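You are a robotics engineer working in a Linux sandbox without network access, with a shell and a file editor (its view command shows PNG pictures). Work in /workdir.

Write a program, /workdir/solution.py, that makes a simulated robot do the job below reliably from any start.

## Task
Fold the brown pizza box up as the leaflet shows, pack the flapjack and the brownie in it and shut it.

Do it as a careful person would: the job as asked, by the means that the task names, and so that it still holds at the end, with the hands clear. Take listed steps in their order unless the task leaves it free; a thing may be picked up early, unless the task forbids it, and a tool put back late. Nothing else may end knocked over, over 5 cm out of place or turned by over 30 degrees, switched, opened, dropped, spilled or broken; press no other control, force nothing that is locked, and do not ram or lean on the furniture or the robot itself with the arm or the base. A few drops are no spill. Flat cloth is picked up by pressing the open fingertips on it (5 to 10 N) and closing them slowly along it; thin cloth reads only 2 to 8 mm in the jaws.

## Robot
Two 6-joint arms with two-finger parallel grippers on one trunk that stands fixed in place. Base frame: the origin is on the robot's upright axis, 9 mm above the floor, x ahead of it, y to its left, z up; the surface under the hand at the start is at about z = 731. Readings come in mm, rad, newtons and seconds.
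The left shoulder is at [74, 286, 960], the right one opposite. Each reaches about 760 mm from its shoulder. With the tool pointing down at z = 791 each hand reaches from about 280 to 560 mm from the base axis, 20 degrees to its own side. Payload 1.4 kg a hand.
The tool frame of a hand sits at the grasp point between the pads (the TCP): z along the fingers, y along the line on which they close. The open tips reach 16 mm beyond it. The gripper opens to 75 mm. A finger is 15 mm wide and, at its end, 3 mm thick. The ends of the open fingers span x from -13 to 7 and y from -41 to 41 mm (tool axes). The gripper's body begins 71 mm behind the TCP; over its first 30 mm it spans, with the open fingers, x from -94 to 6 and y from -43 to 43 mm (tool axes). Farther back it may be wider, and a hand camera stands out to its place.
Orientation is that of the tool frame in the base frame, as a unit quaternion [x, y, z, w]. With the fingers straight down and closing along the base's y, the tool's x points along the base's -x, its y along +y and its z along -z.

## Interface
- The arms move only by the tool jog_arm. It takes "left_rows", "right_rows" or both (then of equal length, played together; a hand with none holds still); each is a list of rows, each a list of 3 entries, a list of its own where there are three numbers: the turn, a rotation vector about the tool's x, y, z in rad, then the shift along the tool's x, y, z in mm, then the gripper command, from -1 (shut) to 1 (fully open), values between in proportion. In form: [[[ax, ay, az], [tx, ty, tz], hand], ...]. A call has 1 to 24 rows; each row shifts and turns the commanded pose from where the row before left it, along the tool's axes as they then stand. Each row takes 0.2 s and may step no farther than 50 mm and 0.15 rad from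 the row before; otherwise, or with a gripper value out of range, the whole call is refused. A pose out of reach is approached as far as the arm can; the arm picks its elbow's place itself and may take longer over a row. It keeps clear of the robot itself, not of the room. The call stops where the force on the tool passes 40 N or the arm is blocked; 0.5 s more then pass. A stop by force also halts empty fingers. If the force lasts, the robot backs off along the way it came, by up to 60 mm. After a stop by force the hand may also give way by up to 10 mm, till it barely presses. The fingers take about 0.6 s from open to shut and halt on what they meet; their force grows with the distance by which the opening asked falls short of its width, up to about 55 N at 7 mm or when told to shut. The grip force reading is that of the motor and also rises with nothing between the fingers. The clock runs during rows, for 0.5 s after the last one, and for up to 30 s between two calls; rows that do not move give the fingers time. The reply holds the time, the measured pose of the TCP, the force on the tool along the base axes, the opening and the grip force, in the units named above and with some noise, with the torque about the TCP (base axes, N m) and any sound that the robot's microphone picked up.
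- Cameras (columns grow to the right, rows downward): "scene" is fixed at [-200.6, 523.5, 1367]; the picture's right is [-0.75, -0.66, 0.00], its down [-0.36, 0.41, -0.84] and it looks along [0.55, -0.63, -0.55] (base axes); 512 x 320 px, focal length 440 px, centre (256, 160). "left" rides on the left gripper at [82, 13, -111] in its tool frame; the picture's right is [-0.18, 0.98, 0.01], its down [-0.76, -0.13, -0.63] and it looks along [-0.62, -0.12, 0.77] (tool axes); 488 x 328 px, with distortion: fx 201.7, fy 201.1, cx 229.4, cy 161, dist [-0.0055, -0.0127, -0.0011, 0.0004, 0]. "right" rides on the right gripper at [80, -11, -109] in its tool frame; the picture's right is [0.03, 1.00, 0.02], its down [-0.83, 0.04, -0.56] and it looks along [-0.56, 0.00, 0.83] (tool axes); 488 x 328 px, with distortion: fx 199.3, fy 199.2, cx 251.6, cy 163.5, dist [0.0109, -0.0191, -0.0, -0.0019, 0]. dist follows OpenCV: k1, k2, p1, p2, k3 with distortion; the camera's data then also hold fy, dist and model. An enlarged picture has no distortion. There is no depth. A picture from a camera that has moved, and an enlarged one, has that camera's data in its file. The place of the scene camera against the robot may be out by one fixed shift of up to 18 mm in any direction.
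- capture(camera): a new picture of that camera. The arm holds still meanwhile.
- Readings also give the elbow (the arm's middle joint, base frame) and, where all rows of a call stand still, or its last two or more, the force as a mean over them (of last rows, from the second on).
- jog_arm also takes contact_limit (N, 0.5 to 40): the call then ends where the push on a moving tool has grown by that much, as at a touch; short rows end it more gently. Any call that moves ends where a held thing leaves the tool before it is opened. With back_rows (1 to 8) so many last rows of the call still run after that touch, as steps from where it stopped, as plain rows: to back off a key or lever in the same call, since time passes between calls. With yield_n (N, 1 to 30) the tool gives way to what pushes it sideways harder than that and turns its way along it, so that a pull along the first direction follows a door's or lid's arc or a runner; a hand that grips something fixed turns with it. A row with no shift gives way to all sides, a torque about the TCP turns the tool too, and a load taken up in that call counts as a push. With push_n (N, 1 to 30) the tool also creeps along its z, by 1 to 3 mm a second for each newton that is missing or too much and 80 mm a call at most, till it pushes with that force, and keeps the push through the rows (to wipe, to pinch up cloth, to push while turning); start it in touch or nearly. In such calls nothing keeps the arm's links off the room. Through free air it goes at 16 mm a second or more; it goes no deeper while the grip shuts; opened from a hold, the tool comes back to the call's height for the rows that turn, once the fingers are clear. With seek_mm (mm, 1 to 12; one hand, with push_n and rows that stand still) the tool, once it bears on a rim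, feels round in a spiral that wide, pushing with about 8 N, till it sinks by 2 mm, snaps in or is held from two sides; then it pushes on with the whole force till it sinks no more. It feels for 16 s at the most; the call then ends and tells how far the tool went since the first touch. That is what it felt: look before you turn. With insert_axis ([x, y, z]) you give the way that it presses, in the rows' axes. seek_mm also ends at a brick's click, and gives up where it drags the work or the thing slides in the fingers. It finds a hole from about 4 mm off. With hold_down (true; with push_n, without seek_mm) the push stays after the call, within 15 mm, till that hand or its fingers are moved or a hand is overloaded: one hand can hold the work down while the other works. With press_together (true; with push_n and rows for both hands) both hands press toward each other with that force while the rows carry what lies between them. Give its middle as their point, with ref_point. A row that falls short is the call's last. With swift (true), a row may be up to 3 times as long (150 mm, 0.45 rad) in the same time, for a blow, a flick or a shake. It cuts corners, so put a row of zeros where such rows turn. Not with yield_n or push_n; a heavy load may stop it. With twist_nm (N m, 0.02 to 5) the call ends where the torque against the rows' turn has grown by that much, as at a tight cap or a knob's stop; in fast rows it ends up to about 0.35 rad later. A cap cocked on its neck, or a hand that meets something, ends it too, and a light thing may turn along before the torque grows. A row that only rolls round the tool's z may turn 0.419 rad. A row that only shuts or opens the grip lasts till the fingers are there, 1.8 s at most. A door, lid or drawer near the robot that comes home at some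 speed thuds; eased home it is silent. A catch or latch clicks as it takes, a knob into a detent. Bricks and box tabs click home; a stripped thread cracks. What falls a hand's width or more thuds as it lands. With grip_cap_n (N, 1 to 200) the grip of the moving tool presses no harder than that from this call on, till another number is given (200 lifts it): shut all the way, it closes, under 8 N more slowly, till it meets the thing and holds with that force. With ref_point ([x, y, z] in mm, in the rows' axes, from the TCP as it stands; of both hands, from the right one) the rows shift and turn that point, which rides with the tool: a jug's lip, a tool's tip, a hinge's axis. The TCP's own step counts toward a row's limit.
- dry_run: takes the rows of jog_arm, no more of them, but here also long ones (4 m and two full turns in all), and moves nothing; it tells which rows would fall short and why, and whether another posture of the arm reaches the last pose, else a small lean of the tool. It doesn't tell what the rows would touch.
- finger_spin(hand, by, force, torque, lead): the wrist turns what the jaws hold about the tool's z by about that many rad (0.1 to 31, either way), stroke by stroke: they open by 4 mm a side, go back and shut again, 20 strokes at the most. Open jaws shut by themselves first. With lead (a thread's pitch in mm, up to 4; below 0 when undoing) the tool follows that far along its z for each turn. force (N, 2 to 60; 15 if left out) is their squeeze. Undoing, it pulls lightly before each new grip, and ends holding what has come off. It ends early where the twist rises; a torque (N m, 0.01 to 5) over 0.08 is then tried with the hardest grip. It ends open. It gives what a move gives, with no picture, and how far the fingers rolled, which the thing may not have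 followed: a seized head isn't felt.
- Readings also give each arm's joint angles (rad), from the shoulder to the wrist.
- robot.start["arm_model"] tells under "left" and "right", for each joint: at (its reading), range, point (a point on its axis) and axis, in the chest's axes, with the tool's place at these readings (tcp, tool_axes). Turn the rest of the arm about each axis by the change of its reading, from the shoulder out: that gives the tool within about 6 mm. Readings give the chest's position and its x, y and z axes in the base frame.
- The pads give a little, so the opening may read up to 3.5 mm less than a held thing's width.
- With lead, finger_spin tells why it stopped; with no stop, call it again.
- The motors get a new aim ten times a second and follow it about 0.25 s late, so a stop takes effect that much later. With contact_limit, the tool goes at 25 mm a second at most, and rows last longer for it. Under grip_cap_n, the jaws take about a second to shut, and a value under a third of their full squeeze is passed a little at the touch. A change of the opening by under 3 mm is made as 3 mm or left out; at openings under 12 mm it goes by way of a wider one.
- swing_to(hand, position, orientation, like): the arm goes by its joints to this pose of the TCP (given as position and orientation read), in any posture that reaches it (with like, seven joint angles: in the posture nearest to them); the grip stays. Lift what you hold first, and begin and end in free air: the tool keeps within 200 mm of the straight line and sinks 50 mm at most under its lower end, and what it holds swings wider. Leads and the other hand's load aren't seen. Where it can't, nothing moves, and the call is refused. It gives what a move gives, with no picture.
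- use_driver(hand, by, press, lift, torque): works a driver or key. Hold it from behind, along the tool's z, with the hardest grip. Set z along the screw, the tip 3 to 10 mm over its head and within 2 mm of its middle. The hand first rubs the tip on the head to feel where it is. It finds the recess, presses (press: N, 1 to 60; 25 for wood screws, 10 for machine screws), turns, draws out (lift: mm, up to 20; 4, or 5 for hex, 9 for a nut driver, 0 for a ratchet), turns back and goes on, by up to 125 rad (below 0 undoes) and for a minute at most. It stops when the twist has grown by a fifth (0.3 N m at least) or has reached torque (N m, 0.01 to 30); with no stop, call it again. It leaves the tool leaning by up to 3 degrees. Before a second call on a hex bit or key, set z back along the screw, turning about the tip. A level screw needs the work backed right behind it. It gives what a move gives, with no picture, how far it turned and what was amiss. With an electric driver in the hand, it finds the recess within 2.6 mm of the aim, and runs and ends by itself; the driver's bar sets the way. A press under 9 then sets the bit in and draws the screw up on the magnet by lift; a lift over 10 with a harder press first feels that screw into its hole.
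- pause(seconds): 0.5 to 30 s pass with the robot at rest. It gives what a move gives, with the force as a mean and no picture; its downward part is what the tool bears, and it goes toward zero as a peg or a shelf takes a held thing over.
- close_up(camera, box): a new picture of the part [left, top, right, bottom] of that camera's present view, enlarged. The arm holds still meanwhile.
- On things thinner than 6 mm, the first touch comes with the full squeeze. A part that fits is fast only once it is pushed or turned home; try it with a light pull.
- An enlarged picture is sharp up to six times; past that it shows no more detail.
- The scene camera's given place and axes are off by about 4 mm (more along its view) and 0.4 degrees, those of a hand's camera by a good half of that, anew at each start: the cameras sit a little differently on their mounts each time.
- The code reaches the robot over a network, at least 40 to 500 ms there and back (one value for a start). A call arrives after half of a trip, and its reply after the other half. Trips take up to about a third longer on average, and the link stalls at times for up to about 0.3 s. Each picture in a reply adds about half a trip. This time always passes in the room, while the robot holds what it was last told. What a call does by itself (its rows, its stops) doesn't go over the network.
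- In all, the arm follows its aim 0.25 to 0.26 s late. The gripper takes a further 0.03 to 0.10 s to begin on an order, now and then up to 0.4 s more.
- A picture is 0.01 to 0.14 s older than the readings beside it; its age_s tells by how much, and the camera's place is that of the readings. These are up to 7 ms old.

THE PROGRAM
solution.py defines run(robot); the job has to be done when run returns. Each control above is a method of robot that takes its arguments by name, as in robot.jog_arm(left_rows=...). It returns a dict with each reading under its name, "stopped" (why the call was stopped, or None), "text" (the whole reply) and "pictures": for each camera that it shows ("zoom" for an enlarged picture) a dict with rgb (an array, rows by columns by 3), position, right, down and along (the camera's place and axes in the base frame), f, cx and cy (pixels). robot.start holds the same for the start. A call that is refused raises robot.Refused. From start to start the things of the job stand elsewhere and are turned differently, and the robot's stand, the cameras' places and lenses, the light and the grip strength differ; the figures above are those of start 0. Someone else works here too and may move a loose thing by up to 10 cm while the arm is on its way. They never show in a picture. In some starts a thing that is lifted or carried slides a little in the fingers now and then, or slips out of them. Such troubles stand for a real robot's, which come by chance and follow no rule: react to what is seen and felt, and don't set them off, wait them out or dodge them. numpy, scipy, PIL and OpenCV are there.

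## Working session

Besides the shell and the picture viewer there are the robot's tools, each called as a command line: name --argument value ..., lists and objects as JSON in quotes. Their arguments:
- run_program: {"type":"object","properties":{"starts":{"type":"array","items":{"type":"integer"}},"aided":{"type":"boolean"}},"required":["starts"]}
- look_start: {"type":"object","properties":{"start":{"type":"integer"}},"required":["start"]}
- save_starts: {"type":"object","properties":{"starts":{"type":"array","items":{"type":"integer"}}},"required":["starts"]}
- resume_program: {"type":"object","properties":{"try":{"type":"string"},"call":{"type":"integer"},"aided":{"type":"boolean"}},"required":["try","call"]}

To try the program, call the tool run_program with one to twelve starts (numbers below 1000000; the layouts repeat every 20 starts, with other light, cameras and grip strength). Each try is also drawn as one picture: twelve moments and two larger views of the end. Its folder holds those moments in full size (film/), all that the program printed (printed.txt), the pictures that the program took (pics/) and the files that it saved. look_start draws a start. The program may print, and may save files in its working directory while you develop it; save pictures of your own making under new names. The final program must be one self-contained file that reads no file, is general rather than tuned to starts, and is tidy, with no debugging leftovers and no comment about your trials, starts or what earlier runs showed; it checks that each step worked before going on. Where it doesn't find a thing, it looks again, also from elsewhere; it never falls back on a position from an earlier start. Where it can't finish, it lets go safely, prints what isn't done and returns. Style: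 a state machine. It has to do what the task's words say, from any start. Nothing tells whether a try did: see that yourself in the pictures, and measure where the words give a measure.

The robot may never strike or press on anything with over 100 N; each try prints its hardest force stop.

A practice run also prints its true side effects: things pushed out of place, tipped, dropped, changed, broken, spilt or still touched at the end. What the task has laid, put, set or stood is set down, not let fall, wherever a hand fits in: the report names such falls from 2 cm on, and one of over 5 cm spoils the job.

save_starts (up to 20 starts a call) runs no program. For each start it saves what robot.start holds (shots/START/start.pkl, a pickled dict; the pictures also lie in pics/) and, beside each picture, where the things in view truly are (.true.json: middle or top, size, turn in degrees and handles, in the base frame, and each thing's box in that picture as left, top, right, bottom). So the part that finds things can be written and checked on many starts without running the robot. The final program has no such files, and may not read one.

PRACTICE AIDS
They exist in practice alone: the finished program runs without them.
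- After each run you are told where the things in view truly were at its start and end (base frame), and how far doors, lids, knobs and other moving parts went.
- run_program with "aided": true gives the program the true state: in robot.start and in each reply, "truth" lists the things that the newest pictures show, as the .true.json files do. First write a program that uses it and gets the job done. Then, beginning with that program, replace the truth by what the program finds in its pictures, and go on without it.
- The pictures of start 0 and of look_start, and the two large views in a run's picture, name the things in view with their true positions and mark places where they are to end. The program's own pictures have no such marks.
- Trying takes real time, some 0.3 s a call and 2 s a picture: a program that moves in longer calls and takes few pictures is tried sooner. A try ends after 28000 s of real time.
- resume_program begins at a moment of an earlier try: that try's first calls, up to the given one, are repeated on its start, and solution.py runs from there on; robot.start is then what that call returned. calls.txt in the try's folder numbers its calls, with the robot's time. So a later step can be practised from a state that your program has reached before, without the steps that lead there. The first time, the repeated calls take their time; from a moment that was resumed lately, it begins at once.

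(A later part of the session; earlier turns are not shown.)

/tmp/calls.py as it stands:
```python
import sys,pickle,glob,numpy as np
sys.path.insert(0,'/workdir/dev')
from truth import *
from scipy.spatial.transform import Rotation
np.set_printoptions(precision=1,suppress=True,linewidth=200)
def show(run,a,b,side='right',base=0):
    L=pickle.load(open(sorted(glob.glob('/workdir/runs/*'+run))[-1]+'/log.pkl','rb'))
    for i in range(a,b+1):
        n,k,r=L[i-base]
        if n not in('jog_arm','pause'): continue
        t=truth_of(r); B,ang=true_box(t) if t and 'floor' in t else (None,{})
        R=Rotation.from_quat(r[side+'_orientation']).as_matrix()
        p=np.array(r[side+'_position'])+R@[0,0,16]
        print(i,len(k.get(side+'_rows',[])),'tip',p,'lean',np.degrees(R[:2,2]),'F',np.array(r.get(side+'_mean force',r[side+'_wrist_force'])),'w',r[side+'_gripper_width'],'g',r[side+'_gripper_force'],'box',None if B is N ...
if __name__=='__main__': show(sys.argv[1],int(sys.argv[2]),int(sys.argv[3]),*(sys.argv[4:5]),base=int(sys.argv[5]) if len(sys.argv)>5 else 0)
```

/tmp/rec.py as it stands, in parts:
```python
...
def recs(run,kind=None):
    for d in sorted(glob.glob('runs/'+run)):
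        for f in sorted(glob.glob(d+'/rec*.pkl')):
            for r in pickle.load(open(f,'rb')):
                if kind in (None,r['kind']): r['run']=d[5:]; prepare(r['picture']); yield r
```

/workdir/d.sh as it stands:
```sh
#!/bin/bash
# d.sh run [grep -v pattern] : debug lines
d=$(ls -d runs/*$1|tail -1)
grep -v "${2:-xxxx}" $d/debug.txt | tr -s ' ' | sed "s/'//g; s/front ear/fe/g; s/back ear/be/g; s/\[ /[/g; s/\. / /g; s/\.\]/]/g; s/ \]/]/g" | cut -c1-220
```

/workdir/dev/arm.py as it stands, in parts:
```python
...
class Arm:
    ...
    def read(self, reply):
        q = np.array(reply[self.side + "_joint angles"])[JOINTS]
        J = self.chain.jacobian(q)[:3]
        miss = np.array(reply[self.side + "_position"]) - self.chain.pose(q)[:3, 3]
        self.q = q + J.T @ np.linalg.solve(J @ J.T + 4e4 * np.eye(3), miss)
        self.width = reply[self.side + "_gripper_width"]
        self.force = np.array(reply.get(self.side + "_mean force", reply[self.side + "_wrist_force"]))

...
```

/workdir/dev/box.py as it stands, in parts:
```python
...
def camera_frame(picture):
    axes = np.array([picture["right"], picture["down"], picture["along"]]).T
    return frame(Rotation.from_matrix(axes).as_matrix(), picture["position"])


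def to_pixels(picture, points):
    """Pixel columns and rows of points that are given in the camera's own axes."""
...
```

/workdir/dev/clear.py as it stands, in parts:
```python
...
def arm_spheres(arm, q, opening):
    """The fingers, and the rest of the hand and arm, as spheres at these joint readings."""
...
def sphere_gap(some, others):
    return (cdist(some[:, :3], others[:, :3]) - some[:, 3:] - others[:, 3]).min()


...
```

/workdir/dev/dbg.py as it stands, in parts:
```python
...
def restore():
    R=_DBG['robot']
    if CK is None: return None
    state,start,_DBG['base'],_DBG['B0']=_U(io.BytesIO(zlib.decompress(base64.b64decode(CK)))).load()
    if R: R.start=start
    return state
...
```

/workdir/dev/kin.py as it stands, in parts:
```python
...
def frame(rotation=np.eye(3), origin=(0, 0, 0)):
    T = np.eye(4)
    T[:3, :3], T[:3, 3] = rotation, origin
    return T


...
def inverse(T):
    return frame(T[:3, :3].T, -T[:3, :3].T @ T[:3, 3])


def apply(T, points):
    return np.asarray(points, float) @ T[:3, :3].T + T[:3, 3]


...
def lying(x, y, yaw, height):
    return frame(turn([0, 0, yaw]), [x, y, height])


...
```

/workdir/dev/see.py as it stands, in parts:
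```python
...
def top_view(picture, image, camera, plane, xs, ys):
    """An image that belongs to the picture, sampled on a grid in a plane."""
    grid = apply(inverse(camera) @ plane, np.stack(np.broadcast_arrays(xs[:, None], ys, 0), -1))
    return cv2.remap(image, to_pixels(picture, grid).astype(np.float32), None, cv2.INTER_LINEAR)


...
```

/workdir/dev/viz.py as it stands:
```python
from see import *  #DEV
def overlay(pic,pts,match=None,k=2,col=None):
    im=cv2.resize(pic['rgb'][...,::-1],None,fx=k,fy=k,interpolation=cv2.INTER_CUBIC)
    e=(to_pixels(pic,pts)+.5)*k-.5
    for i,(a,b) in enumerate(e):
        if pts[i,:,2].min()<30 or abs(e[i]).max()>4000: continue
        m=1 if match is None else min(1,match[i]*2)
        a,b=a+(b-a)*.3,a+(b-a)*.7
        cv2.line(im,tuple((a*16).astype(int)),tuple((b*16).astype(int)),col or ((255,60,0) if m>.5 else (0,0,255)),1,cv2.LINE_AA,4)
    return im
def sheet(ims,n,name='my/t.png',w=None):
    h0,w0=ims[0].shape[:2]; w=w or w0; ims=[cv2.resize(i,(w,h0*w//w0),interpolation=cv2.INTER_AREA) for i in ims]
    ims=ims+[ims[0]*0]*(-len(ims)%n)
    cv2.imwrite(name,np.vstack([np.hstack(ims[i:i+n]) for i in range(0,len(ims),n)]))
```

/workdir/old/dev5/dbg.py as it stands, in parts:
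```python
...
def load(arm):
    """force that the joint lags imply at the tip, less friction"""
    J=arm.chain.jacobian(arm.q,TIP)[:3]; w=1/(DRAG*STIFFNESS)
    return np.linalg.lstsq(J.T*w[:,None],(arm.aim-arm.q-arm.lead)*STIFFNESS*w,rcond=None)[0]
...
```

```bash
cd /workdir
python3 - <<'E'
import pickle
for r,i in (('051_start7',166),('051_start12',168),('051_start13',155)):
    L=pickle.load(open('runs/%s/log.pkl'%r,'rb')); print(r,L[i][2]['text'][:520].replace('\n',' | '),'\n')
E
python3 /tmp/calls.py 051_start7 160 167;python3 /tmp/calls.py 051_start12 165 168; ./d.sh 051_start7 | grep -A3 "^\[159\] =="; ./d.sh 051_start12 "follow" | tail -22 | cut -c1-150; python3 - <<'E'
import json,glob
for s in range(20):
    T={}
    for f in glob.glob('/workdir/shots/%d/pics/*.true.json'%s):
        j=json.load(open(f))
        for t in (j if isinstance(j,list) else j.get('things',[])): T[t.get('name')]=t
    print(s,[(n[:12],t.get('middle') or t.get('centre')) for n,t in T.items() if n and ('leaf' in n or 'shirt' in n)], [n for n in T if n and not any(k in n for k in('leaf','shirt','box','flapj','brownie','board'))])
E
```

```text
051_start7 time_s: 411.3 | left_position: [372.4, -127.5, 760.9] | left_orientation: [0.801, 0.543, -0.209, 0.141] | left_wrist_force: [-0.1, 0.5, 3.2] | left_torque: [-0.06, -0.19, 0.01] | left_gripper_width: 50.0 | left_gripper_force: 0.0 | left_joint angles: [0.867, 1.075, 0.0, 1.086, 0.724, 1.126, -1.025] | left_elbow: [222.9, 108.0, 1086.0] | right_position: [491.9, -299.8, 775.4] | right_orientation: [0.832, 0.537, -0.001, -0.139] | right_wrist_force: [-1.7, -0.2, -0.2] | right_torque: [-0.04, -0.03, 0.01] | right_gripper_width: 44.8 | right_gripp 

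051_start12 time_s: 416.2 | left_position: [339.3, 370.8, 1005.1] | left_orientation: [-0.125, 0.989, 0.011, 0.072] | left_wrist_force: [6.2, 0.2, 2.5] | left_torque: [-0.04, -0.08, -0.08] | left_gripper_width: 74.9 | left_gripper_force: 0.0 | left_joint angles: [-0.246, 0.098, 0.0, 1.607, 1.292, 1.576, 0.005] | left_elbow: [104.0, 311.0, 1223.0] | right_position: [231.8, -214.2, 862.2] | right_orientation: [-0.296, 0.949, 0.034, 0.103] | right_wrist_force: [3.0, 2.4, 0.9] | right_torque: [-0.09, 0.04, 0.08] | right_gripper_width: 74.6 | right_gripper_fo 

051_start13 time_s: 393.6 | left_position: [337.5, 371.4, 1004.6] | left_orientation: [-0.121, 0.991, 0.007, 0.063] | left_wrist_force: [0.0, -0.5, -0.2] | left_torque: [-0.02, 0.01, -0.04] | left_gripper_width: 74.9 | left_gripper_force: 0.0 | left_joint angles: [-0.253, 0.11, 0.0, 1.597, 1.307, 1.567, -0.009] | left_elbow: [106.8, 312.0, 1222.0] | right_position: [462.1, -149.3, 782.1] | right_orientation: [-0.646, 0.723, -0.157, 0.185] | right_wrist_force: [0.4, 0.1, 3.5] | right_torque: [0.02, 0.36, 0.02] | right_gripper_width: 51.8 | right_gripper_f 

160 24 tip [ 430.7 -270.1  850.6] lean [-6.7 15.9] F [-10.4   2.1  -0.6] w 44.8 g 0.0 box [ 391.  -202.4  -20.5] {'side+': 16}
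161 20 tip [ 485.  -292.9  824.1] lean [-10.3  13.4] F [-11.1   2.6  -0.3] w 44.8 g 0.0 box [ 391.  -202.4  -20.5] {'side+': 16}
163 0 tip [ 484.9 -292.8  824. ] lean [-10.3  13.4] F [-10.5   2.4   0.2] w 44.8 g 0.1 box [ 391.  -202.4  -20.5] {'side+': 16}
164 0 tip [ 484.9 -292.8  824. ] lean [-10.3  13.4] F [-10.7   2.8  -0.1] w 44.8 g 0.0 box [ 391.  -202.4  -20.5] {'side+': 16}
165 0 tip [ 484.8 -292.8  824. ] lean [-10.3  13.4] F [-11.5   3.4   0.1] w 44.8 g 0.0 box [ 391.  -202.4  -20.5] {'side+': 16}
166 8 tip [ 489.5 -296.1  760. ] lean [-8.6 13.2] F [-1.7 -0.2 -0.2] w 44.8 g 0.0 box [ 391.  -202.4  -20.5] {'side+': 16}
167 0 tip [ 489.5 -296.1  760.1] lean [-8.6 13.2] F [-1.4  0.5 -1.3] w 44.8 g 0.1 box [ 391.2 -202.4  -20.5] {'side+': 16}
165 6 tip [ 250.2 -235.   732.8] lean [  1.7 -27.2] F [-9.5 -1.7 29.8] w 66.0 g 15.8 box [ 352.9 -181.3   10.9] {'side+': 81, 'back ear+': -1, 'front ear+': -1}
166 24 tip [ 248.1 -238.2  764. ] lean [-21.6 -31.3] F [ 4.8  2.2 -3.9] w 74.6 g 0.0 box [ 360.2 -182.9   10.6] {'side-': 18, 'side+': 80, 'back ear+': -1, 'front ear+': -1}
167 6 tip [ 254.4 -234.6  818. ] lean [-20.5 -30.3] F [-0.1 -1.1 -2.4] w 74.6 g 0.0 box [ 360.2 -182.9   10.6] {'side-': 18, 'side+': 80, 'back ear+': -1, 'front ear+': -1}
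168 20 tip [ 234.6 -212.2  846.6] lean [10.   7.2] F [3.  2.4 0.9] w 74.6 g 0.0 box [ 360.2 -182.9   10.6] {'side-': 18, 'side+': 80, 'back ear+': -1, 'front ear+': -1}
[159] == sides 7 t=384
[159] ! choose right ((side+, -55, 10, 1, 12), ((-45, 60), 90, 30, -1)) 1.1 41 15
[162] look r 101/0.78 0.69 d 0.5 2.6 [401 -205 -21] [-10 2 0] 
[166] ! TROUBLE a move was cut short: stopped in row 8 (right hand): the arm was blocked; the commanded pose is now the measured one [sides, <genexpr>, stands, bend_over, go, play, send]
[154] == sides 9 t=382
[154] ! choose right (side-, -25, 30, 1, 0) 1.4
[157] look r 109/0.68 0.58 d 0.4 2.4 [362 -187 10] [-8 5 0] 
[165] pry side- 17 66.0
[168] ! TROUBLE a move was cut short: out of reach [sides, <genexpr>, stands, pry, inspect, view, travel, play, send]
[168] == sides 10 t=416
[168] ! reset left [0 0 0 0 0 0]
[169] ! reset right [0 0 0 0 0 0]
[172] ! TROUBLE a move was cut short: out of reach [recover, inspect, view, travel, play, send]
[172] == sides 11 t=420
[172] ! reset left [0 0 0 0 0 0]
[173] ! reset right [0 0 0 0 0 0]
[176] ! TROUBLE a move was cut short: out of reach [recover, inspect, view, travel, play, send]
[176] == sides 12 t=425
[176] ! reset left [0 0 0 0 0 0]
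[177] ! reset right [0 0 0 0 0 0]
[180] ! TROUBLE a move was cut short: out of reach [recover, inspect, view, travel, play, send]
[180] == sides 13 t=429
[180] ! reset left [0 0 0 0 0 0]
[181] ! reset right [0 0 0 0 0 0]
[184] ! TROUBLE a move was cut short: out of reach [recover, inspect, view, travel, play, send]
[184] end t=433 wall=493 cpu=19 18:45:07
0 [] []
1 [] []
2 [('yellow t-shi', [597.0, -61.0, 774.0])] []
3 [] []
4 [] []
5 [] []
6 [] []
7 [] []
8 [] []
9 [] []
10 [] []
11 [] []
12 [('yellow t-shi', [599.0, -9.0, 767.0])] []
13 [] []
14 [] []
15 [] []
16 [('yellow t-shi', [621.0, -125.0, 763.0])] []
17 [] []
18 [('yellow t-shi', [598.0, -107.0, 766.0])] []
19 [] []
```

```bash
cd /workdir && python3 - <<'E'
import pickle
for r,i in (('051_start7',166),('051_start12',168),('051_start12',172),('051_start13',155)):
    L=pickle.load(open('runs/%s/log.pkl'%r,'rb')); t=L[i][2]['text']; print(r,[l for l in t.split('\n') if not l.startswith(('left_','right_','chest','time'))],L[i][2]['right_joint angles'],'\n')
L=pickle.load(open('runs/051_start7/log.pkl','rb'))
import numpy as np
np.set_printoptions(precision=3,suppress=True)
for row in L[166][1]['right_rows']: print(np.array(row[0]),np.array(row[1]).round(1))
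E
ls runs/051_start7 runs/051_start7/film | tr '\n' ' '
```

```text
051_start7 ["right joints allow a turn about the tool's z of: [0.175, -4.014]", 'the right forearm leant on something, up to 13 N', 'stops so far: 1', 'stopped in row 8 (right hand): the arm was blocked; the commanded pose is now the measured one'] [-0.175, 0.946, 0.0, 1.332, 1.059, 1.368, 1.801] 

051_start12 ["right hand out of reach, approached as far as the arm can: row 16 (row 16: the arm would meet the robot's body; short by 2.0 mm and 0.052 rad)", "right joints allow a turn about the tool's z of: [0.0, -2.094]"] [0.466, -0.244, 0.0, 2.505, 0.667, 1.539, -0.134] 

051_start12 ["right hand out of reach, approached as far as the arm can: row 2 (row 2: the arm would meet the robot's body; short by 3.0 mm and 0.07 rad)", "right joints allow a turn about the tool's z of: [0.0, -2.094]"] [0.461, -0.25, 0.0, 2.505, 0.667, 1.536, -0.127] 

051_start13 ["right joints allow a turn about the tool's z of: [3.142, -1.047]", 'stops so far: 1, the hardest at 40 N', 'stopped in row 20 (right hand): the force on the tool passed its limit at 40 N (the readings are from after the stop); the commanded pose is now the measured one'] [0.531, 0.607, 0.0, 1.99, 0.108, 1.801, -0.979] 

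[0.004 0.    0.001] [-3.2  1.5 17.1]
[0.    0.001 0.001] [-1.4  2.4 10. ]
[0.    0.001 0.001] [-1.4  2.4 10. ]
[0.    0.001 0.001] [-1.4  2.4 10. ]
[0.    0.001 0.001] [-1.4  2.4 10. ]
[0.    0.001 0.001] [-1.4  2.4 10. ]
[0.    0.001 0.001] [-1.4  2.4 10. ]
[0. 0. 0.] [0. 0. 0.]
runs/051_start7: calls.txt debug.txt ears_250.ck ears_268.ck ears_282.ck ears_300.ck ears_305.ck ears_310.ck film film.png log.pkl pics printed.txt rec00.pkl rec01.pkl rec02.pkl rec03.pkl rec04.pkl rec05.pkl sides_102.ck sides_125.ck sides_144.ck sides_159.ck sides_166.ck sides_208.ck sides_222.ck sides_249.ck sides_48.ck sides_65.ck sides_81.ck sn0048.jpg sn0250.jpg solution.py  runs/051_start7/film: 00_0s.png 01_29s.png 02_73s.png 03_101s.png 04_134s.png 05_172s.png 06_247s.png 07_309s.png 08_385s.png 09_506s.png 10_730s.png 11_855s.png 
```

View /workdir/runs/051_start7/film.png

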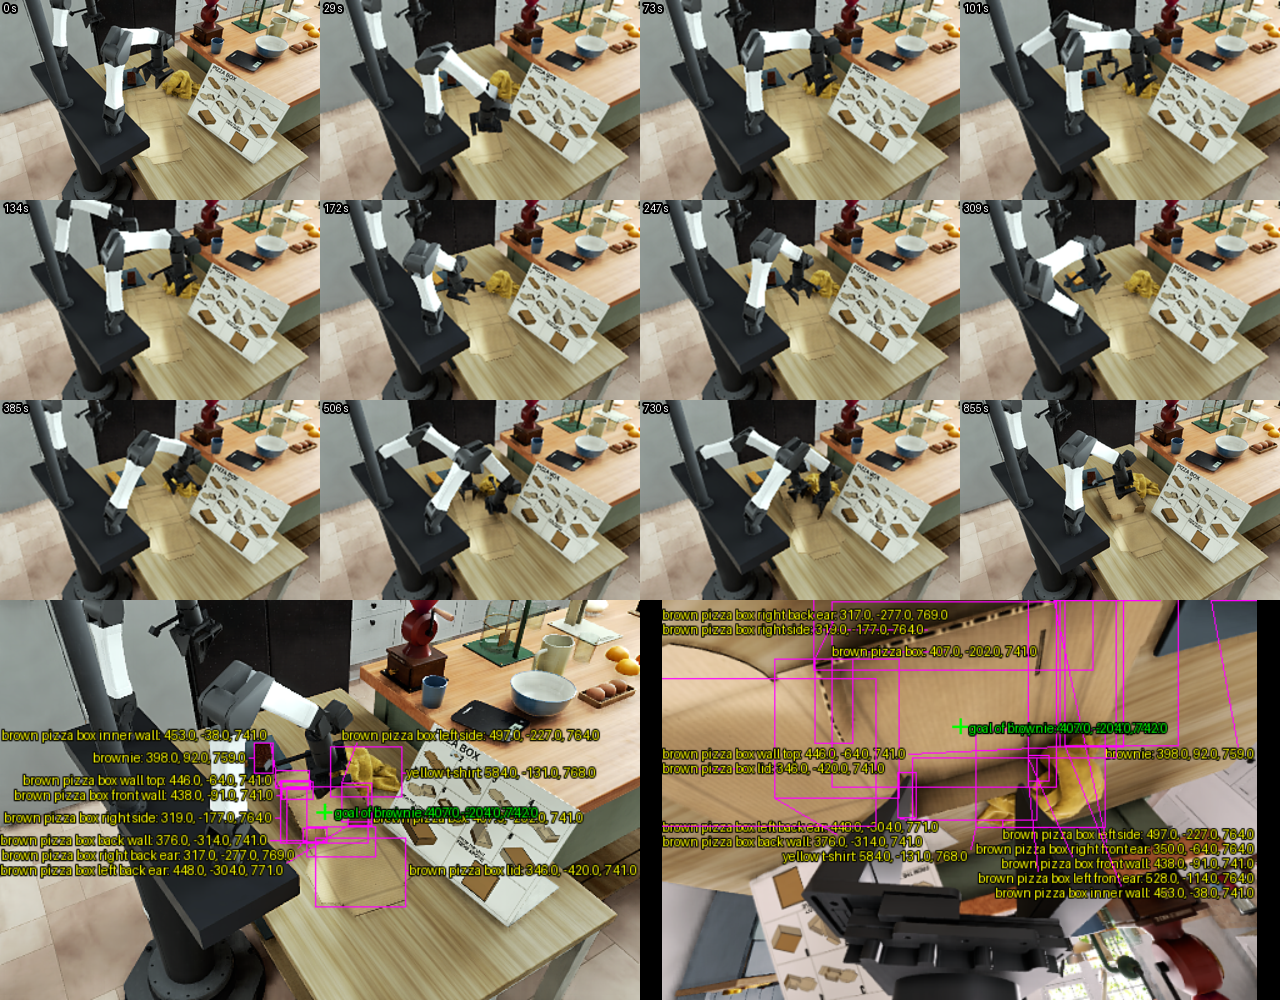

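```bash
cd /workdir && python3 - <<'E'
import pickle,glob,re,sys
sys.path.insert(0,'dev')
from truth import *
import numpy as np
S={}
for d in sorted(glob.glob('runs/*_start*')):
    s=int(d.split('start')[1])%20
    if s in S and 'leaf' in S[s] and 'shirt' in S[s]: continue
    try: L=pickle.load(open(d+'/log.pkl','rb'))
    except Exception: continue
    for e in L[:120]:
        r=e[2] if isinstance(e,tuple) else e
        for t in (r.get('truth') or []) if isinstance(r,dict) else []:
            if isinstance(t,dict):
                for k in('leaf','shirt'):
                    if k in t.get('name',''): S.setdefault(s,{}).setdefault(k,t)
for s in sorted(S): print(s,{k:{a:b for a,b in t.items() if a in('centre','middle','size','yaw','turned')} for k,t in S[s].items()})
E
```

```text
0 {'leaf': {'centre': [592.0, -484.0, 864.0], 'size': [420.0, 193.0, 265.0], 'yaw': -96.0}, 'shirt': {'centre': [589.0, -100.0, 763.0]}}
1 {'leaf': {'centre': [725.0, -442.0, 870.0], 'size': [420.0, 193.0, 265.0], 'yaw': -96.0}, 'shirt': {'centre': [632.0, -57.0, 769.0]}}
2 {'shirt': {'centre': [597.0, -61.0, 774.0]}, 'leaf': {'centre': [625.0, -446.0, 875.0], 'size': [420.0, 193.0, 265.0], 'yaw': -88.0}}
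3 {'shirt': {'centre': [596.0, -137.0, 781.0]}, 'leaf': {'centre': [623.0, -535.0, 882.0], 'size': [420.0, 193.0, 265.0], 'yaw': -108.0}}
4 {'shirt': {'centre': [604.0, -8.0, 778.0]}, 'leaf': {'centre': [664.0, -407.0, 878.0], 'size': [420.0, 193.0, 265.0], 'yaw': -93.0}}
6 {'shirt': {'centre': [613.0, -111.0, 769.0]}, 'leaf': {'centre': [610.0, -528.0, 870.0], 'size': [420.0, 193.0, 265.0], 'yaw': -88.0}}
7 {'shirt': {'centre': [589.0, -150.0, 771.0]}, 'leaf': {'centre': [583.0, -541.0, 872.0], 'size': [420.0, 193.0, 265.0], 'yaw': -87.0}}
9 {'shirt': {'centre': [621.0, -59.0, 773.0]}, 'leaf': {'centre': [683.0, -459.0, 874.0], 'size': [420.0, 193.0, 265.0], 'yaw': -87.0}}
10 {'shirt': {'centre': [599.0, -87.0, 773.0]}, 'leaf': {'centre': [643.0, -479.0, 874.0], 'size': [420.0, 193.0, 265.0], 'yaw': -104.0}}
12 {'shirt': {'centre': [599.0, -9.0, 767.0]}, 'leaf': {'centre': [677.0, -414.0, 868.0], 'size': [420.0, 193.0, 265.0], 'yaw': -81.0}}
19 {'shirt': {'centre': [605.0, -80.0, 778.0]}, 'leaf': {'centre': [622.0, -452.0, 878.0], 'size': [420.0, 193.0, 265.0], 'yaw': -96.0}}
```

```bash
cd /workdir && cat > /tmp/lf.py <<'E'
import sys,pickle,numpy as np
sys.path.insert(0,'/workdir/dev')
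from dbg import *
import dbg
dbg.CK=open('runs/051_start7/sides_159.ck').read()
import __main__
job=dbg.restore(); rig=job.rig
L=pickle.load(open('runs/051_start7/log.pkl','rb')); S=L[0][2]['pictures']['scene']
for a in rig.arms: a.read(L[166][2])
sp=arm_spheres(rig.right,rig.right.q,45); sp[:,:3]+=[-9,2,0]
so=arm_spheres(rig.left,rig.left.q,50); so[:,:3]+=[-9,2,0]
print('arms',sphere_gap(sp,so))
F=lying(583,-541,np.radians(3),739.5)
im=cv2.resize(S['rgb'][...,::-1],None,fx=2.5,fy=2.5,interpolation=cv2.INTER_CUBIC)
px=lambda P:(2.5*(to_pixels(S,apply(inverse(camera_frame(S)),P))+.5)).astype(int)
C=np.array([[x,y,z] for x in(-96.5,96.5) for y in(-210,210) for z in(0,265)])
for i in range(8):
    for j in range(i):
        if (C[i]!=C[j]).sum()==1: cv2.line(im,px(apply(F,C[i])),px(apply(F,C[j])),(0,0,255),1)
cv2.imwrite('my/t.png',im[120:720,600:1280])
loc=apply(inverse(F),sp[:,:3]); m=loc[:,1]-sp[:,3]<210
o=np.argsort(-(loc[:,0]+sp[:,3]-.3*loc[:,2]))
print(np.c_[loc,sp[:,3]][[i for i in o if m[i]][:8]])
E
python3 /tmp/lf.py
```

```text
arms 102.51706799606157
[[-31.7 158.1 178.4  38. ]
 [-39.6 216.1  90.    7. ]
 [-44.6 207.8  88.5   7. ]
 [-47.7 208.8 107.6  14. ]
 [-56.8 199.1  75.2  12. ]
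 [-58.  204.   67.8  10.3]
 [-49.6 199.5  87.    7. ]
 [-59.2 209.   60.4   8.5]]
```

View /workdir/my/t.png

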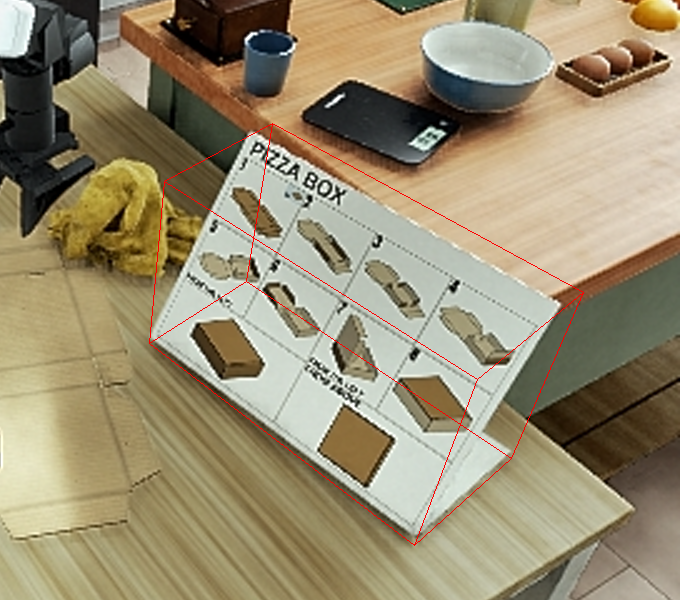

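```bash
cd /workdir
cat /tmp/rec.py; sed -n 215,297p dev/see.py; cat dev/pack.py; cat mock.py feas.py
```

```text
import sys,pickle,glob; sys.path.insert(0,'dev')
import builtins
from viz import *
from truth import *
np.set_printoptions(precision=1,suppress=True,linewidth=200)
def recs(run,kind=None):
    for d in sorted(glob.glob('runs/'+run)):
        for f in sorted(glob.glob(d+'/rec*.pkl')):
            for r in pickle.load(open(f,'rb')):
                if kind in (None,r['kind']): r['run']=d[5:]; prepare(r['picture']); yield r
               if name in former or (angles[name] and name not in rigid)}
    base = fit_box(picture, hand, lens, prior, angles, {name: spreads[name] for name in spreads if name not in moved},
                   [name for name in PANELS if name not in moved])
    if not former:
        return base, base
    count = int(max(abs(angles[name] - former[name]) for name in former) / 12) + 3
    guesses = [{name: former[name] + share * (angles[name] - former[name]) for name in former}
               for share in np.linspace(0, 1.15, count)]
    fits = [fit_box(picture, hand @ shifted(base.shift), lens, 4 * base.covariance, {**base.angles, **guess},
                    {name: spreads[name] for name in spreads if name in moved}, moved) for guess in guesses]
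    return base, max(fits, key=lambda fit: (fit.match - 0.3).sum())


def edge_maps(picture):
    """For each of 12 directions, how clearly a line runs that way through each pixel."""
    smooth = cv2.GaussianBlur(picture["log"], (0, 0), 0.8)
    slopes = cv2.Sobel(smooth, cv2.CV_32F, 0, 1) - 1j * cv2.Sobel(smooth, cv2.CV_32F, 1, 0)
    aligned, energy = (ndimage.gaussian_filter(part.sum(2), 1.8) for part in (slopes ** 2, np.abs(slopes) ** 2))
    aligned /= energy + 0.3 * ndimage.gaussian_filter(energy, 7) + np.percentile(energy, 30)
    return np.array([np.maximum((aligned * np.exp(-2j * np.pi * k / 12)).real, 0) ** 2 for k in range(12)], np.float32)


def search(picture, camera, ends, xs, ys, yaws, count):
    """The likeliest places (x, y, yaw) on a grid for a thing whose lines have these ends, best first."""
    step = xs[1] - xs[0]
    slack = 2 * int(0.7 * step * picture["f"] / (camera[2, 3] - ends[..., 2].mean()) + 0.5) + 1
    maps = np.pad(ndimage.maximum_filter(edge_maps(picture), (1, slack, slack)), ((0,), (1,), (1,)))
    maps[:, 1:-1, 1:-1] -= ndimage.uniform_filter(maps, (1, 41, 41))[:, 1:-1, 1:-1] / 2
    view = inverse(camera)
    grid = np.stack(np.meshgrid(xs, ys, 0, indexing="ij"), -1) @ view[:3, :3].T
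    scores = []
    for yaw in yaws:
        a, b = (to_pixels(picture, (grid + apply(view @ frame(turn([0, 0, yaw])), ends[:, k])).astype(np.float32))
                for k in (0, 1))
        way = np.rint(np.arctan2(*(b - a).T[::-1]).T * 12 / np.pi).astype(int) % 12
        spot = np.clip((a + b) / 2 + 1.5, 0, np.array(maps.shape[:0:-1]) - 1).astype(int)
        scores.append(maps[way, spot[..., 1], spot[..., 0]].mean(-1))
    scores = np.array(scores)
    peaks = np.argwhere(scores == ndimage.maximum_filter(scores, 5))
    peaks = peaks[np.argsort(-scores[tuple(peaks.T)])[:count]]
    search.scores = scores[tuple(peaks.T)]  #DEV
    return [np.array([xs[i], ys[j], yaws[k]]) for k, i, j in peaks]


def top_view(picture, image, camera, plane, xs, ys):
    """An image that belongs to the picture, sampled on a grid in a plane."""
    grid = apply(inverse(camera) @ plane, np.stack(np.broadcast_arrays(xs[:, None], ys, 0), -1))
    return cv2.remap(image, to_pixels(picture, grid).astype(np.float32), None, cv2.INTER_LINEAR)


def redness(picture):
    """How much redder than wood and card each pixel is; the board under the bars is much less so."""
    smooth = cv2.GaussianBlur(np.log(picture["rgb"].astype(np.float32) + 6), (0, 0), 1.5)
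    red = smooth[..., 0] - smooth[..., 1]
    return red - np.median(red[smooth[..., 0] >= np.percentile(smooth[..., 0], 60)])


def speckle(picture):
    """Fine texture without a direction, in units of that of wood and card."""
    green = picture["log"][..., 1]
    slopes = cv2.Sobel(green, cv2.CV_32F, 0, 1) + 1j * cv2.Sobel(green, cv2.CV_32F, 1, 0)
    aligned, energy = (ndimage.gaussian_filter(part, 1.5) for part in (slopes ** 2, np.abs(slopes) ** 2))
    grain = np.sqrt(np.maximum(energy - np.abs(aligned), 1e-6))
    return grain / np.median(grain[green >= np.percentile(green, 60)])


BAR = np.array([125.0, 52.0, 20.0])
BAR_CORNERS = np.array([[1, 1, 0], [-1, 1, 0], [-1, -1, 0], [1, -1, 0]]) * BAR / 2
BAR_RIM = np.array([[a + (b - a) * k / 5, a + (b - a) * (k + 1) / 5]
                    for a, b in zip(BAR_CORNERS, np.roll(BAR_CORNERS, -1, 0)) for k in range(5)])


def fit_bar(picture, camera, top):
    """Moves the frame of a bar's top face onto the picture's lines. Gives it with how much it looks like a bar."""
    def moved(x):
        return top @ frame(turn([0, 0, x[3]]), x[:3])

    x, _, match, _ = fit_lines({**picture, "free": np.ones_like(picture["free"])}, np.zeros(len(BAR_RIM), bool),
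                               lambda x: apply(inverse(camera) @ moved(x), BAR_RIM), np.diag([3, 3, 0.5, 0.04]) ** 2, 2)
    face = (moved(x), np.linspace(-55, 55, 40), np.linspace(-19, 19, 14))
    red, rough = (np.percentile(top_view(picture, image(picture), camera, *face), 15) for image in (redness, speckle))
    picture.setdefault('bars', []).append((moved(x), match, red, rough))  #DEV
    return moved(x), match.mean() * np.clip(rough / 2.5, 0, 1) * np.clip(3 + red / 0.08, 0, 1)
from look import *  #DEV

SLOTS = (33.0, -33.0)       # where the bars' middles go, across the box
SOFT_GRIP = 4.0


def find_bars(rig, board):
    """Frames of the top faces of both bars."""
    arm, bars = rig.left, []

    def resting(x, y, yaw):
        on_board = cv2.pointPolygonTest(board, (x, y), False) > 0
        return lying(x, y, yaw, TABLE + BAR[2] + (BOARD if on_board else CARD))

    box, middle = rig.box()[:2, 3], board.mean(0)
    spots = [middle, box + (0, 20), (box + middle) / 2] + [middle + polar(120, way) for way in (0, 180, 90, -90)]
    for picture in overviews(rig, arm, spots, 300):
        camera = arm.pose() @ arm.lens
        x, y, _ = apply(arm.pose(), arm.lens[:3, 3] + 300 * SIGHT)
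        record(rig, picture, camera, x, y, board, kind='bars')  #DEV
        places = search(picture, camera, BAR_RIM + (TABLE + 27) * UP, x + np.arange(-140, 141, 4.0),
                        y + np.arange(-160, 161, 4.0), np.radians(np.arange(0, 180, 4.0)), 16)
        for top, score in sorted((fit_bar(picture, camera, resting(*place)) for place in places), key=lambda fit: -fit[1]):
            apart = all(np.abs(apply(inverse(bar), top[:3, 3])[:2] / BAR[:2]).max() > 0.8 for bar in bars)
            if score > 0.62 and apart:
                debug('bar', top[:3, 3], round(score, 2), bar_error(rig, top))  #DEV
                bars.append(top)
        if len(bars) >= 2:
            return bars[:2]
    raise Trouble("%s not to be seen" % ("one bar is" if bars else "the bars are"))


def lies_in(rig, bar, slot):
    u, v, _ = np.abs(apply(inverse(rig.box()) @ bar, BAR_CORNERS) - (slot, -2, 0)).max(0)
    return u < BAR[1] / 2 + 8 and v < BAR[0] / 2 + 9


def bar_way(bar, end, tilt, lift=0.0, opening=None, step=14):
    """The fingertips on both sides of a bar's middle, a little above its foot."""
    R = turn([0, 0, end * np.pi]) @ turn([0, np.radians(tilt), 0]) @ DOWNWARD
    return Way(bar @ frame(R, (lift + 6 - BAR[2]) * UP - R @ (TIP - [3, 0, 0])), opening, step=step, touch=())


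def pack_bar(rig, bar, slot):
    """Takes a bar gently by its sides and sets it down in the box."""
    arm = rig.left

    def goal(turned):
        return rig.box() @ lying(slot, -2, (turned + 0.5) * np.pi, CARD + BAR[2])

    def over(top, end, tilt, opening=None):
        return bar_way(top, end, tilt, TABLE + 94 - top[2, 3], opening)

    def plan(option):
        tilt, end, turned = option
        tops = (bar, blend(bar, goal(turned), 0.5), goal(turned))
        return [over(top, end, tilt, 62) for top in tops] + [bar_way(top, end, tilt, 0, 62) for top in tops[::2]]

    def set_down(top):
        rig.go(arm, over(top, end, tilt), bar_way(top, end, tilt, 12))
        rig.trim(arm, 1.5)
        rig.go(arm, bar_way(top, end, tilt, -1.5, step=3))
        arm.holding = False
        rig.go(arm, bar_way(top, end, tilt, -1.5, 62, 50), rest=4)
        rig.lift_off(arm)

    tilt, end, turned = rig.choose(arm, plan, list(product((0, 12, -12, 24, -24), (0, 1), (0, 1))))
    rig.hover(arm, bar_way(bar, end, tilt, 0, FULL_OPEN), 80)
    picture = take_picture(rig, arm)
    record(rig, picture, arm.pose() @ arm.lens, bar, kind='bar')  #DEV
    bar, score = fit_bar(picture, arm.pose() @ arm.lens, bar)
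    debug('near bar', round(score, 2), bar_error(rig, bar))  #DEV
    if score < 0.5:
        raise Trouble("the bar is no longer there")
    rig.go(arm, bar_way(bar, end, tilt, 22, 68))
    rig.trim(arm, 1.5)
    rig.go(arm, bar_way(bar, end, tilt, 0, step=4))
    rig.trim(arm, 1.5)
    rig.go(arm, bar_way(bar, end, tilt, 0, 0, 50), rest=5, grip_cap_n=SOFT_GRIP)
    tell(rig, 'grip', arm)  #DEV
    if abs(arm.width - BAR[1]) > 7:
        raise Trouble("the fingers have missed the bar")
    arm.holding = True
    try:
        rig.go(arm, bar_way(bar, end, tilt, 8, step=4), over(bar, end, tilt))
        set_down(goal(turned))
    except Trouble:
        rig.wait(2)
        if abs(arm.width - BAR[1]) < 7:
            rig.lift_off(arm, 72)
            set_down(bar)
        raise
    finally:
        arm.holding = False
"""Ideal-physics mock: mock.py [starts] ; imported by feasibility scripts"""
import sys,pickle,json,runpy,traceback,os,numpy as np
os.system('python3 build.py -o /tmp/mock_sol_%d.py'%os.getpid())
G=runpy.run_path('/tmp/mock_sol_%d.py'%os.getpid()); g=G['main'].__globals__; os.remove('/tmp/mock_sol_%d.py'%os.getpid())
class Mock:
    class Refused(Exception): pass
    def __init__(s,i):
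        s.start=pickle.load(open(f'shots/{i}/start.pkl','rb')); t={}
        for c in ('scene','right','left'): t.update({x['name']:x for x in json.load(open(f'shots/{i}/pics/000_{c}.true.json'))['things']})
        s.T=g['truth_of']({'truth':list(t.values())})
N=[0]; WORST=[]; VERB=[True]
def send(self,rows,rest=1,**o):
    N[0]+=max(map(len,rows.values()))+rest+3
    for a,r in rows.items(): a.aim=r[-1][0]
    S=[g['arm_spheres'](a,a.wanted,a.opening) for a in self.arms]; d=(g['sphere_gap'](*S),min(40-g['trunk_lack'](g['arm_spheres'](a,a.aim,a.opening))/1.5 for a in self.arms))
    d+=(min(a.chain.margin(a.aim) for a in self.arms),); WORST.append(d)
    if VERB[0] and (d[0]<10 or d[1]<29 or d[2]<.03): print('close: hands %.0f trunk %.0f margin %.2f'%d,[f.name for f in traceback.extract_stack()[3:-2]])
    for a in self.arms: a.q=a.wanted.copy(); a.width=a.opening if a.opening else 51
    if self.left.push[2]<-29: self.heard='click'
R=g['Rig']; R.send=send; R.reset=R.trim=R.wait=lambda *a,**k:0
def take_in(rig,*a): rig.former={}; return True
R.take_in=take_in; g['take_picture']=g['record']=g['fingertip_picture']=g['bar_error']=lambda *a,**k:0
g['find_lens']=lambda arm,p:arm.lens[:3,3].copy()
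def put(rig,x,y,yaw):
    rig.places=[np.array([x,y,yaw],float)]
def find_box(rig):
    B=g['true_box'](rig.robot.T)[0]; put(rig,*B[:2,3],np.arctan2(B[1,0],B[0,0]))
    for a in rig.arms: a.errors[5]=740-B[2,3]
    next(g['overviews'](rig,rig.right,[(340,-210)],400))
def find_board(rig):
    next(g['overviews'](rig,rig.left,[(370,160)],400))
    T=rig.robot.T; b=T.get('tray bake board') or dict(centre=np.mean([T[n]['centre'] for n in('flapjack','brownie')],0).tolist(),size=[180,200],yaw=-90); return g['cv2'].boxPoints((b['centre'][:2],b['size'][:2],b['yaw']))
def find_bars(rig,board):
    if not hasattr(rig,'bars'): rig.bars=[g['lying'](*b['centre'][:2],np.radians(b['yaw']),770) for b in (rig.robot.T[n] for n in('flapjack','brownie'))]
    assert len(list(g['overviews'](rig,rig.left,[board.mean(0),rig.box()[:2,3]+(0,20)],300)))==2
    return rig.bars
PB=g['pack_bar']
def pack_bar(rig,bar,slot): PB(rig,bar,slot); bar[:]=rig.box()@g['lying'](slot,-2,np.pi/2,23)
g.update(find_box=find_box,find_board=find_board,find_bars=find_bars,pack_bar=pack_bar,fit_bar=lambda p,c,b:(b,1))
D=g['debug']; LACK=[]
def debug(*a):
    if a[0]=='! choose': LACK.append(a[3])
    if a[0]=='! travel': LACK.append(a[2]-8)
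    if VERB[0] and (isinstance(a[0],list) or (str(a[0]).startswith('!') and (VERB[0]>1 or a[0]!='! choose' or a[3]>8))): D(*a,[f.name for f in traceback.extract_stack()[4:-2]])
g['debug']=debug; g['OPT']['troubles']=0
if __name__=='__main__':
    VERB[0]=1+('-v' in sys.argv)
    for i in filter(str.isdigit,sys.argv[1:]):
        N[0]=0
        try: g['main'](Mock(int(i))); print(i,'ok',N[0]*.2,'s')
        except g['Stop']: print(i,'stopped')
"""feasibility maps: feas.py step..."""
from mock import *
import itertools
VERB[0]=0
S={'side+':80,'side-':80}; EARS={e+' ear'+k:78 for e in('front','back') for k in '+-'}; LK={**S,**EARS,**g['LOCKED']}; W={**LK,'wing+':94,'wing-':94}; ALL={**W,'flap':60}
def bend(n,to):
    def f(r): g['pry_up'](r,r.right,n,17); r.former={}; g['bend_over'](r,r.right,n,*g['GRIPS'][n],to,0)
    return f
ear=lambda n:lambda r:g['tuck_ear'](r,r.left if 'front' in n else r.right,n,150)
def front(r): g['pry_up'](r,r.right,'inner',17); g['lift_front'](r); g['raise_front'](r)
def back(r): g['lift_lid'](r); g['raise_back'](r)
STEPS={'side+':({},bend('side+',147)),'side-':({'side+':80},bend('side-',147)),'be+':(S,ear('back ear+')),'be-':(S,ear('back ear-')),
 'fe+':({**S,'back ear+':78,'back ear-':78},ear('front ear+')),'fe-':({**S,**EARS,'front ear-':0},ear('front ear-')),'front':({**S,**EARS},front),
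 'lock':({**S,**EARS,'front':58,'top':20,'inner':22},g['roll_and_lock']),'wing+':(LK,bend('wing+',165)),'wing-':({**LK,'wing+':94},bend('wing-',165)),'flap':(W,bend('flap',132)),
 'back':(ALL,back),'shut':({**ALL,'back':33,'lid':22},g['shut_lid'])}
def test(step,x,y,yaw):
    m=Mock(9); r=g['Rig'](m); put(r,x,y,np.radians(yaw)); r.angles.update(STEPS[step][0]); LACK[:]=[0]; WORST[:]=[]
    for a in r.arms: a.q=g['PARKED'].copy(); a.let_be()
    try: STEPS[step][1](r)
    except g['Trouble'] as e:
        if VERB[0]: print(e)
        return '  - '
    w=np.min(WORST,0); return '%3.0f%s'%(max(LACK),'h' if w[0]<8 else 't' if w[1]<32 else 'm' if w[2]<.02 else ' ')
if __name__=='__main__':
  if sys.argv[1]=='one': VERB[0]=2; print(test(sys.argv[2],*map(float,sys.argv[3:6]))); sys.exit()
  xs=(335,350,365,380,395); yaws=eval(os.environ.get('YAW','(-12,0,12)'))
  for step in sys.argv[1:]:
    ys=(-50,-80,-95,-110) if list(STEPS).index(step)>6 else (-120,-160,-200,-230)
    print(step,'x',xs,'yaw',yaws)
    for y in ys: print('%5d'%y,' |'.join(''.join(test(step,x,y,a) for x in xs) for a in yaws),flush=True)
```

```bash
cd /workdir && cat > /tmp/tv.py <<'E'
import sys; sys.path.insert(0,'/tmp')
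from rec import *
from see import *
ims=[];seen=set()
xs,ys=np.arange(800,100,-4.),np.arange(200,-760,-4.)
for r in recs('05[01]*','box'):
    if r['run'] in seen: continue
    seen.add(r['run']); P=r['picture']; T,lens=r['args'][:2]
    cam=r['box']@T@lens
    top=top_view(P,P['rgb'],cam,frame(origin=(0,0,740)),xs,ys)
    s=cv2.GaussianBlur(P['log'],(0,0),1.5); w=s[...,0]-s[...,2]; m=np.median(w[100:230,150:340]); 
    wt=top_view(P,w-m,cam,frame(origin=(0,0,740)),xs,ys)
    c=np.zeros_like(top); c[...,0]=np.clip(-wt*400,0,255); c[...,2]=np.clip(wt*400,0,255); c[...,1]=255*(np.abs(wt)>.35)*.5
    im=np.hstack([top[...,::-1],c]).copy(); cv2.putText(im,r['run'][4:]+' %.2f'%m,(3,170),0,.45,(255,255,255),1); ims.append(im)
sheet(ims,3,w=480)
E
python3 /tmp/tv.py
```

```text
(no output)
```

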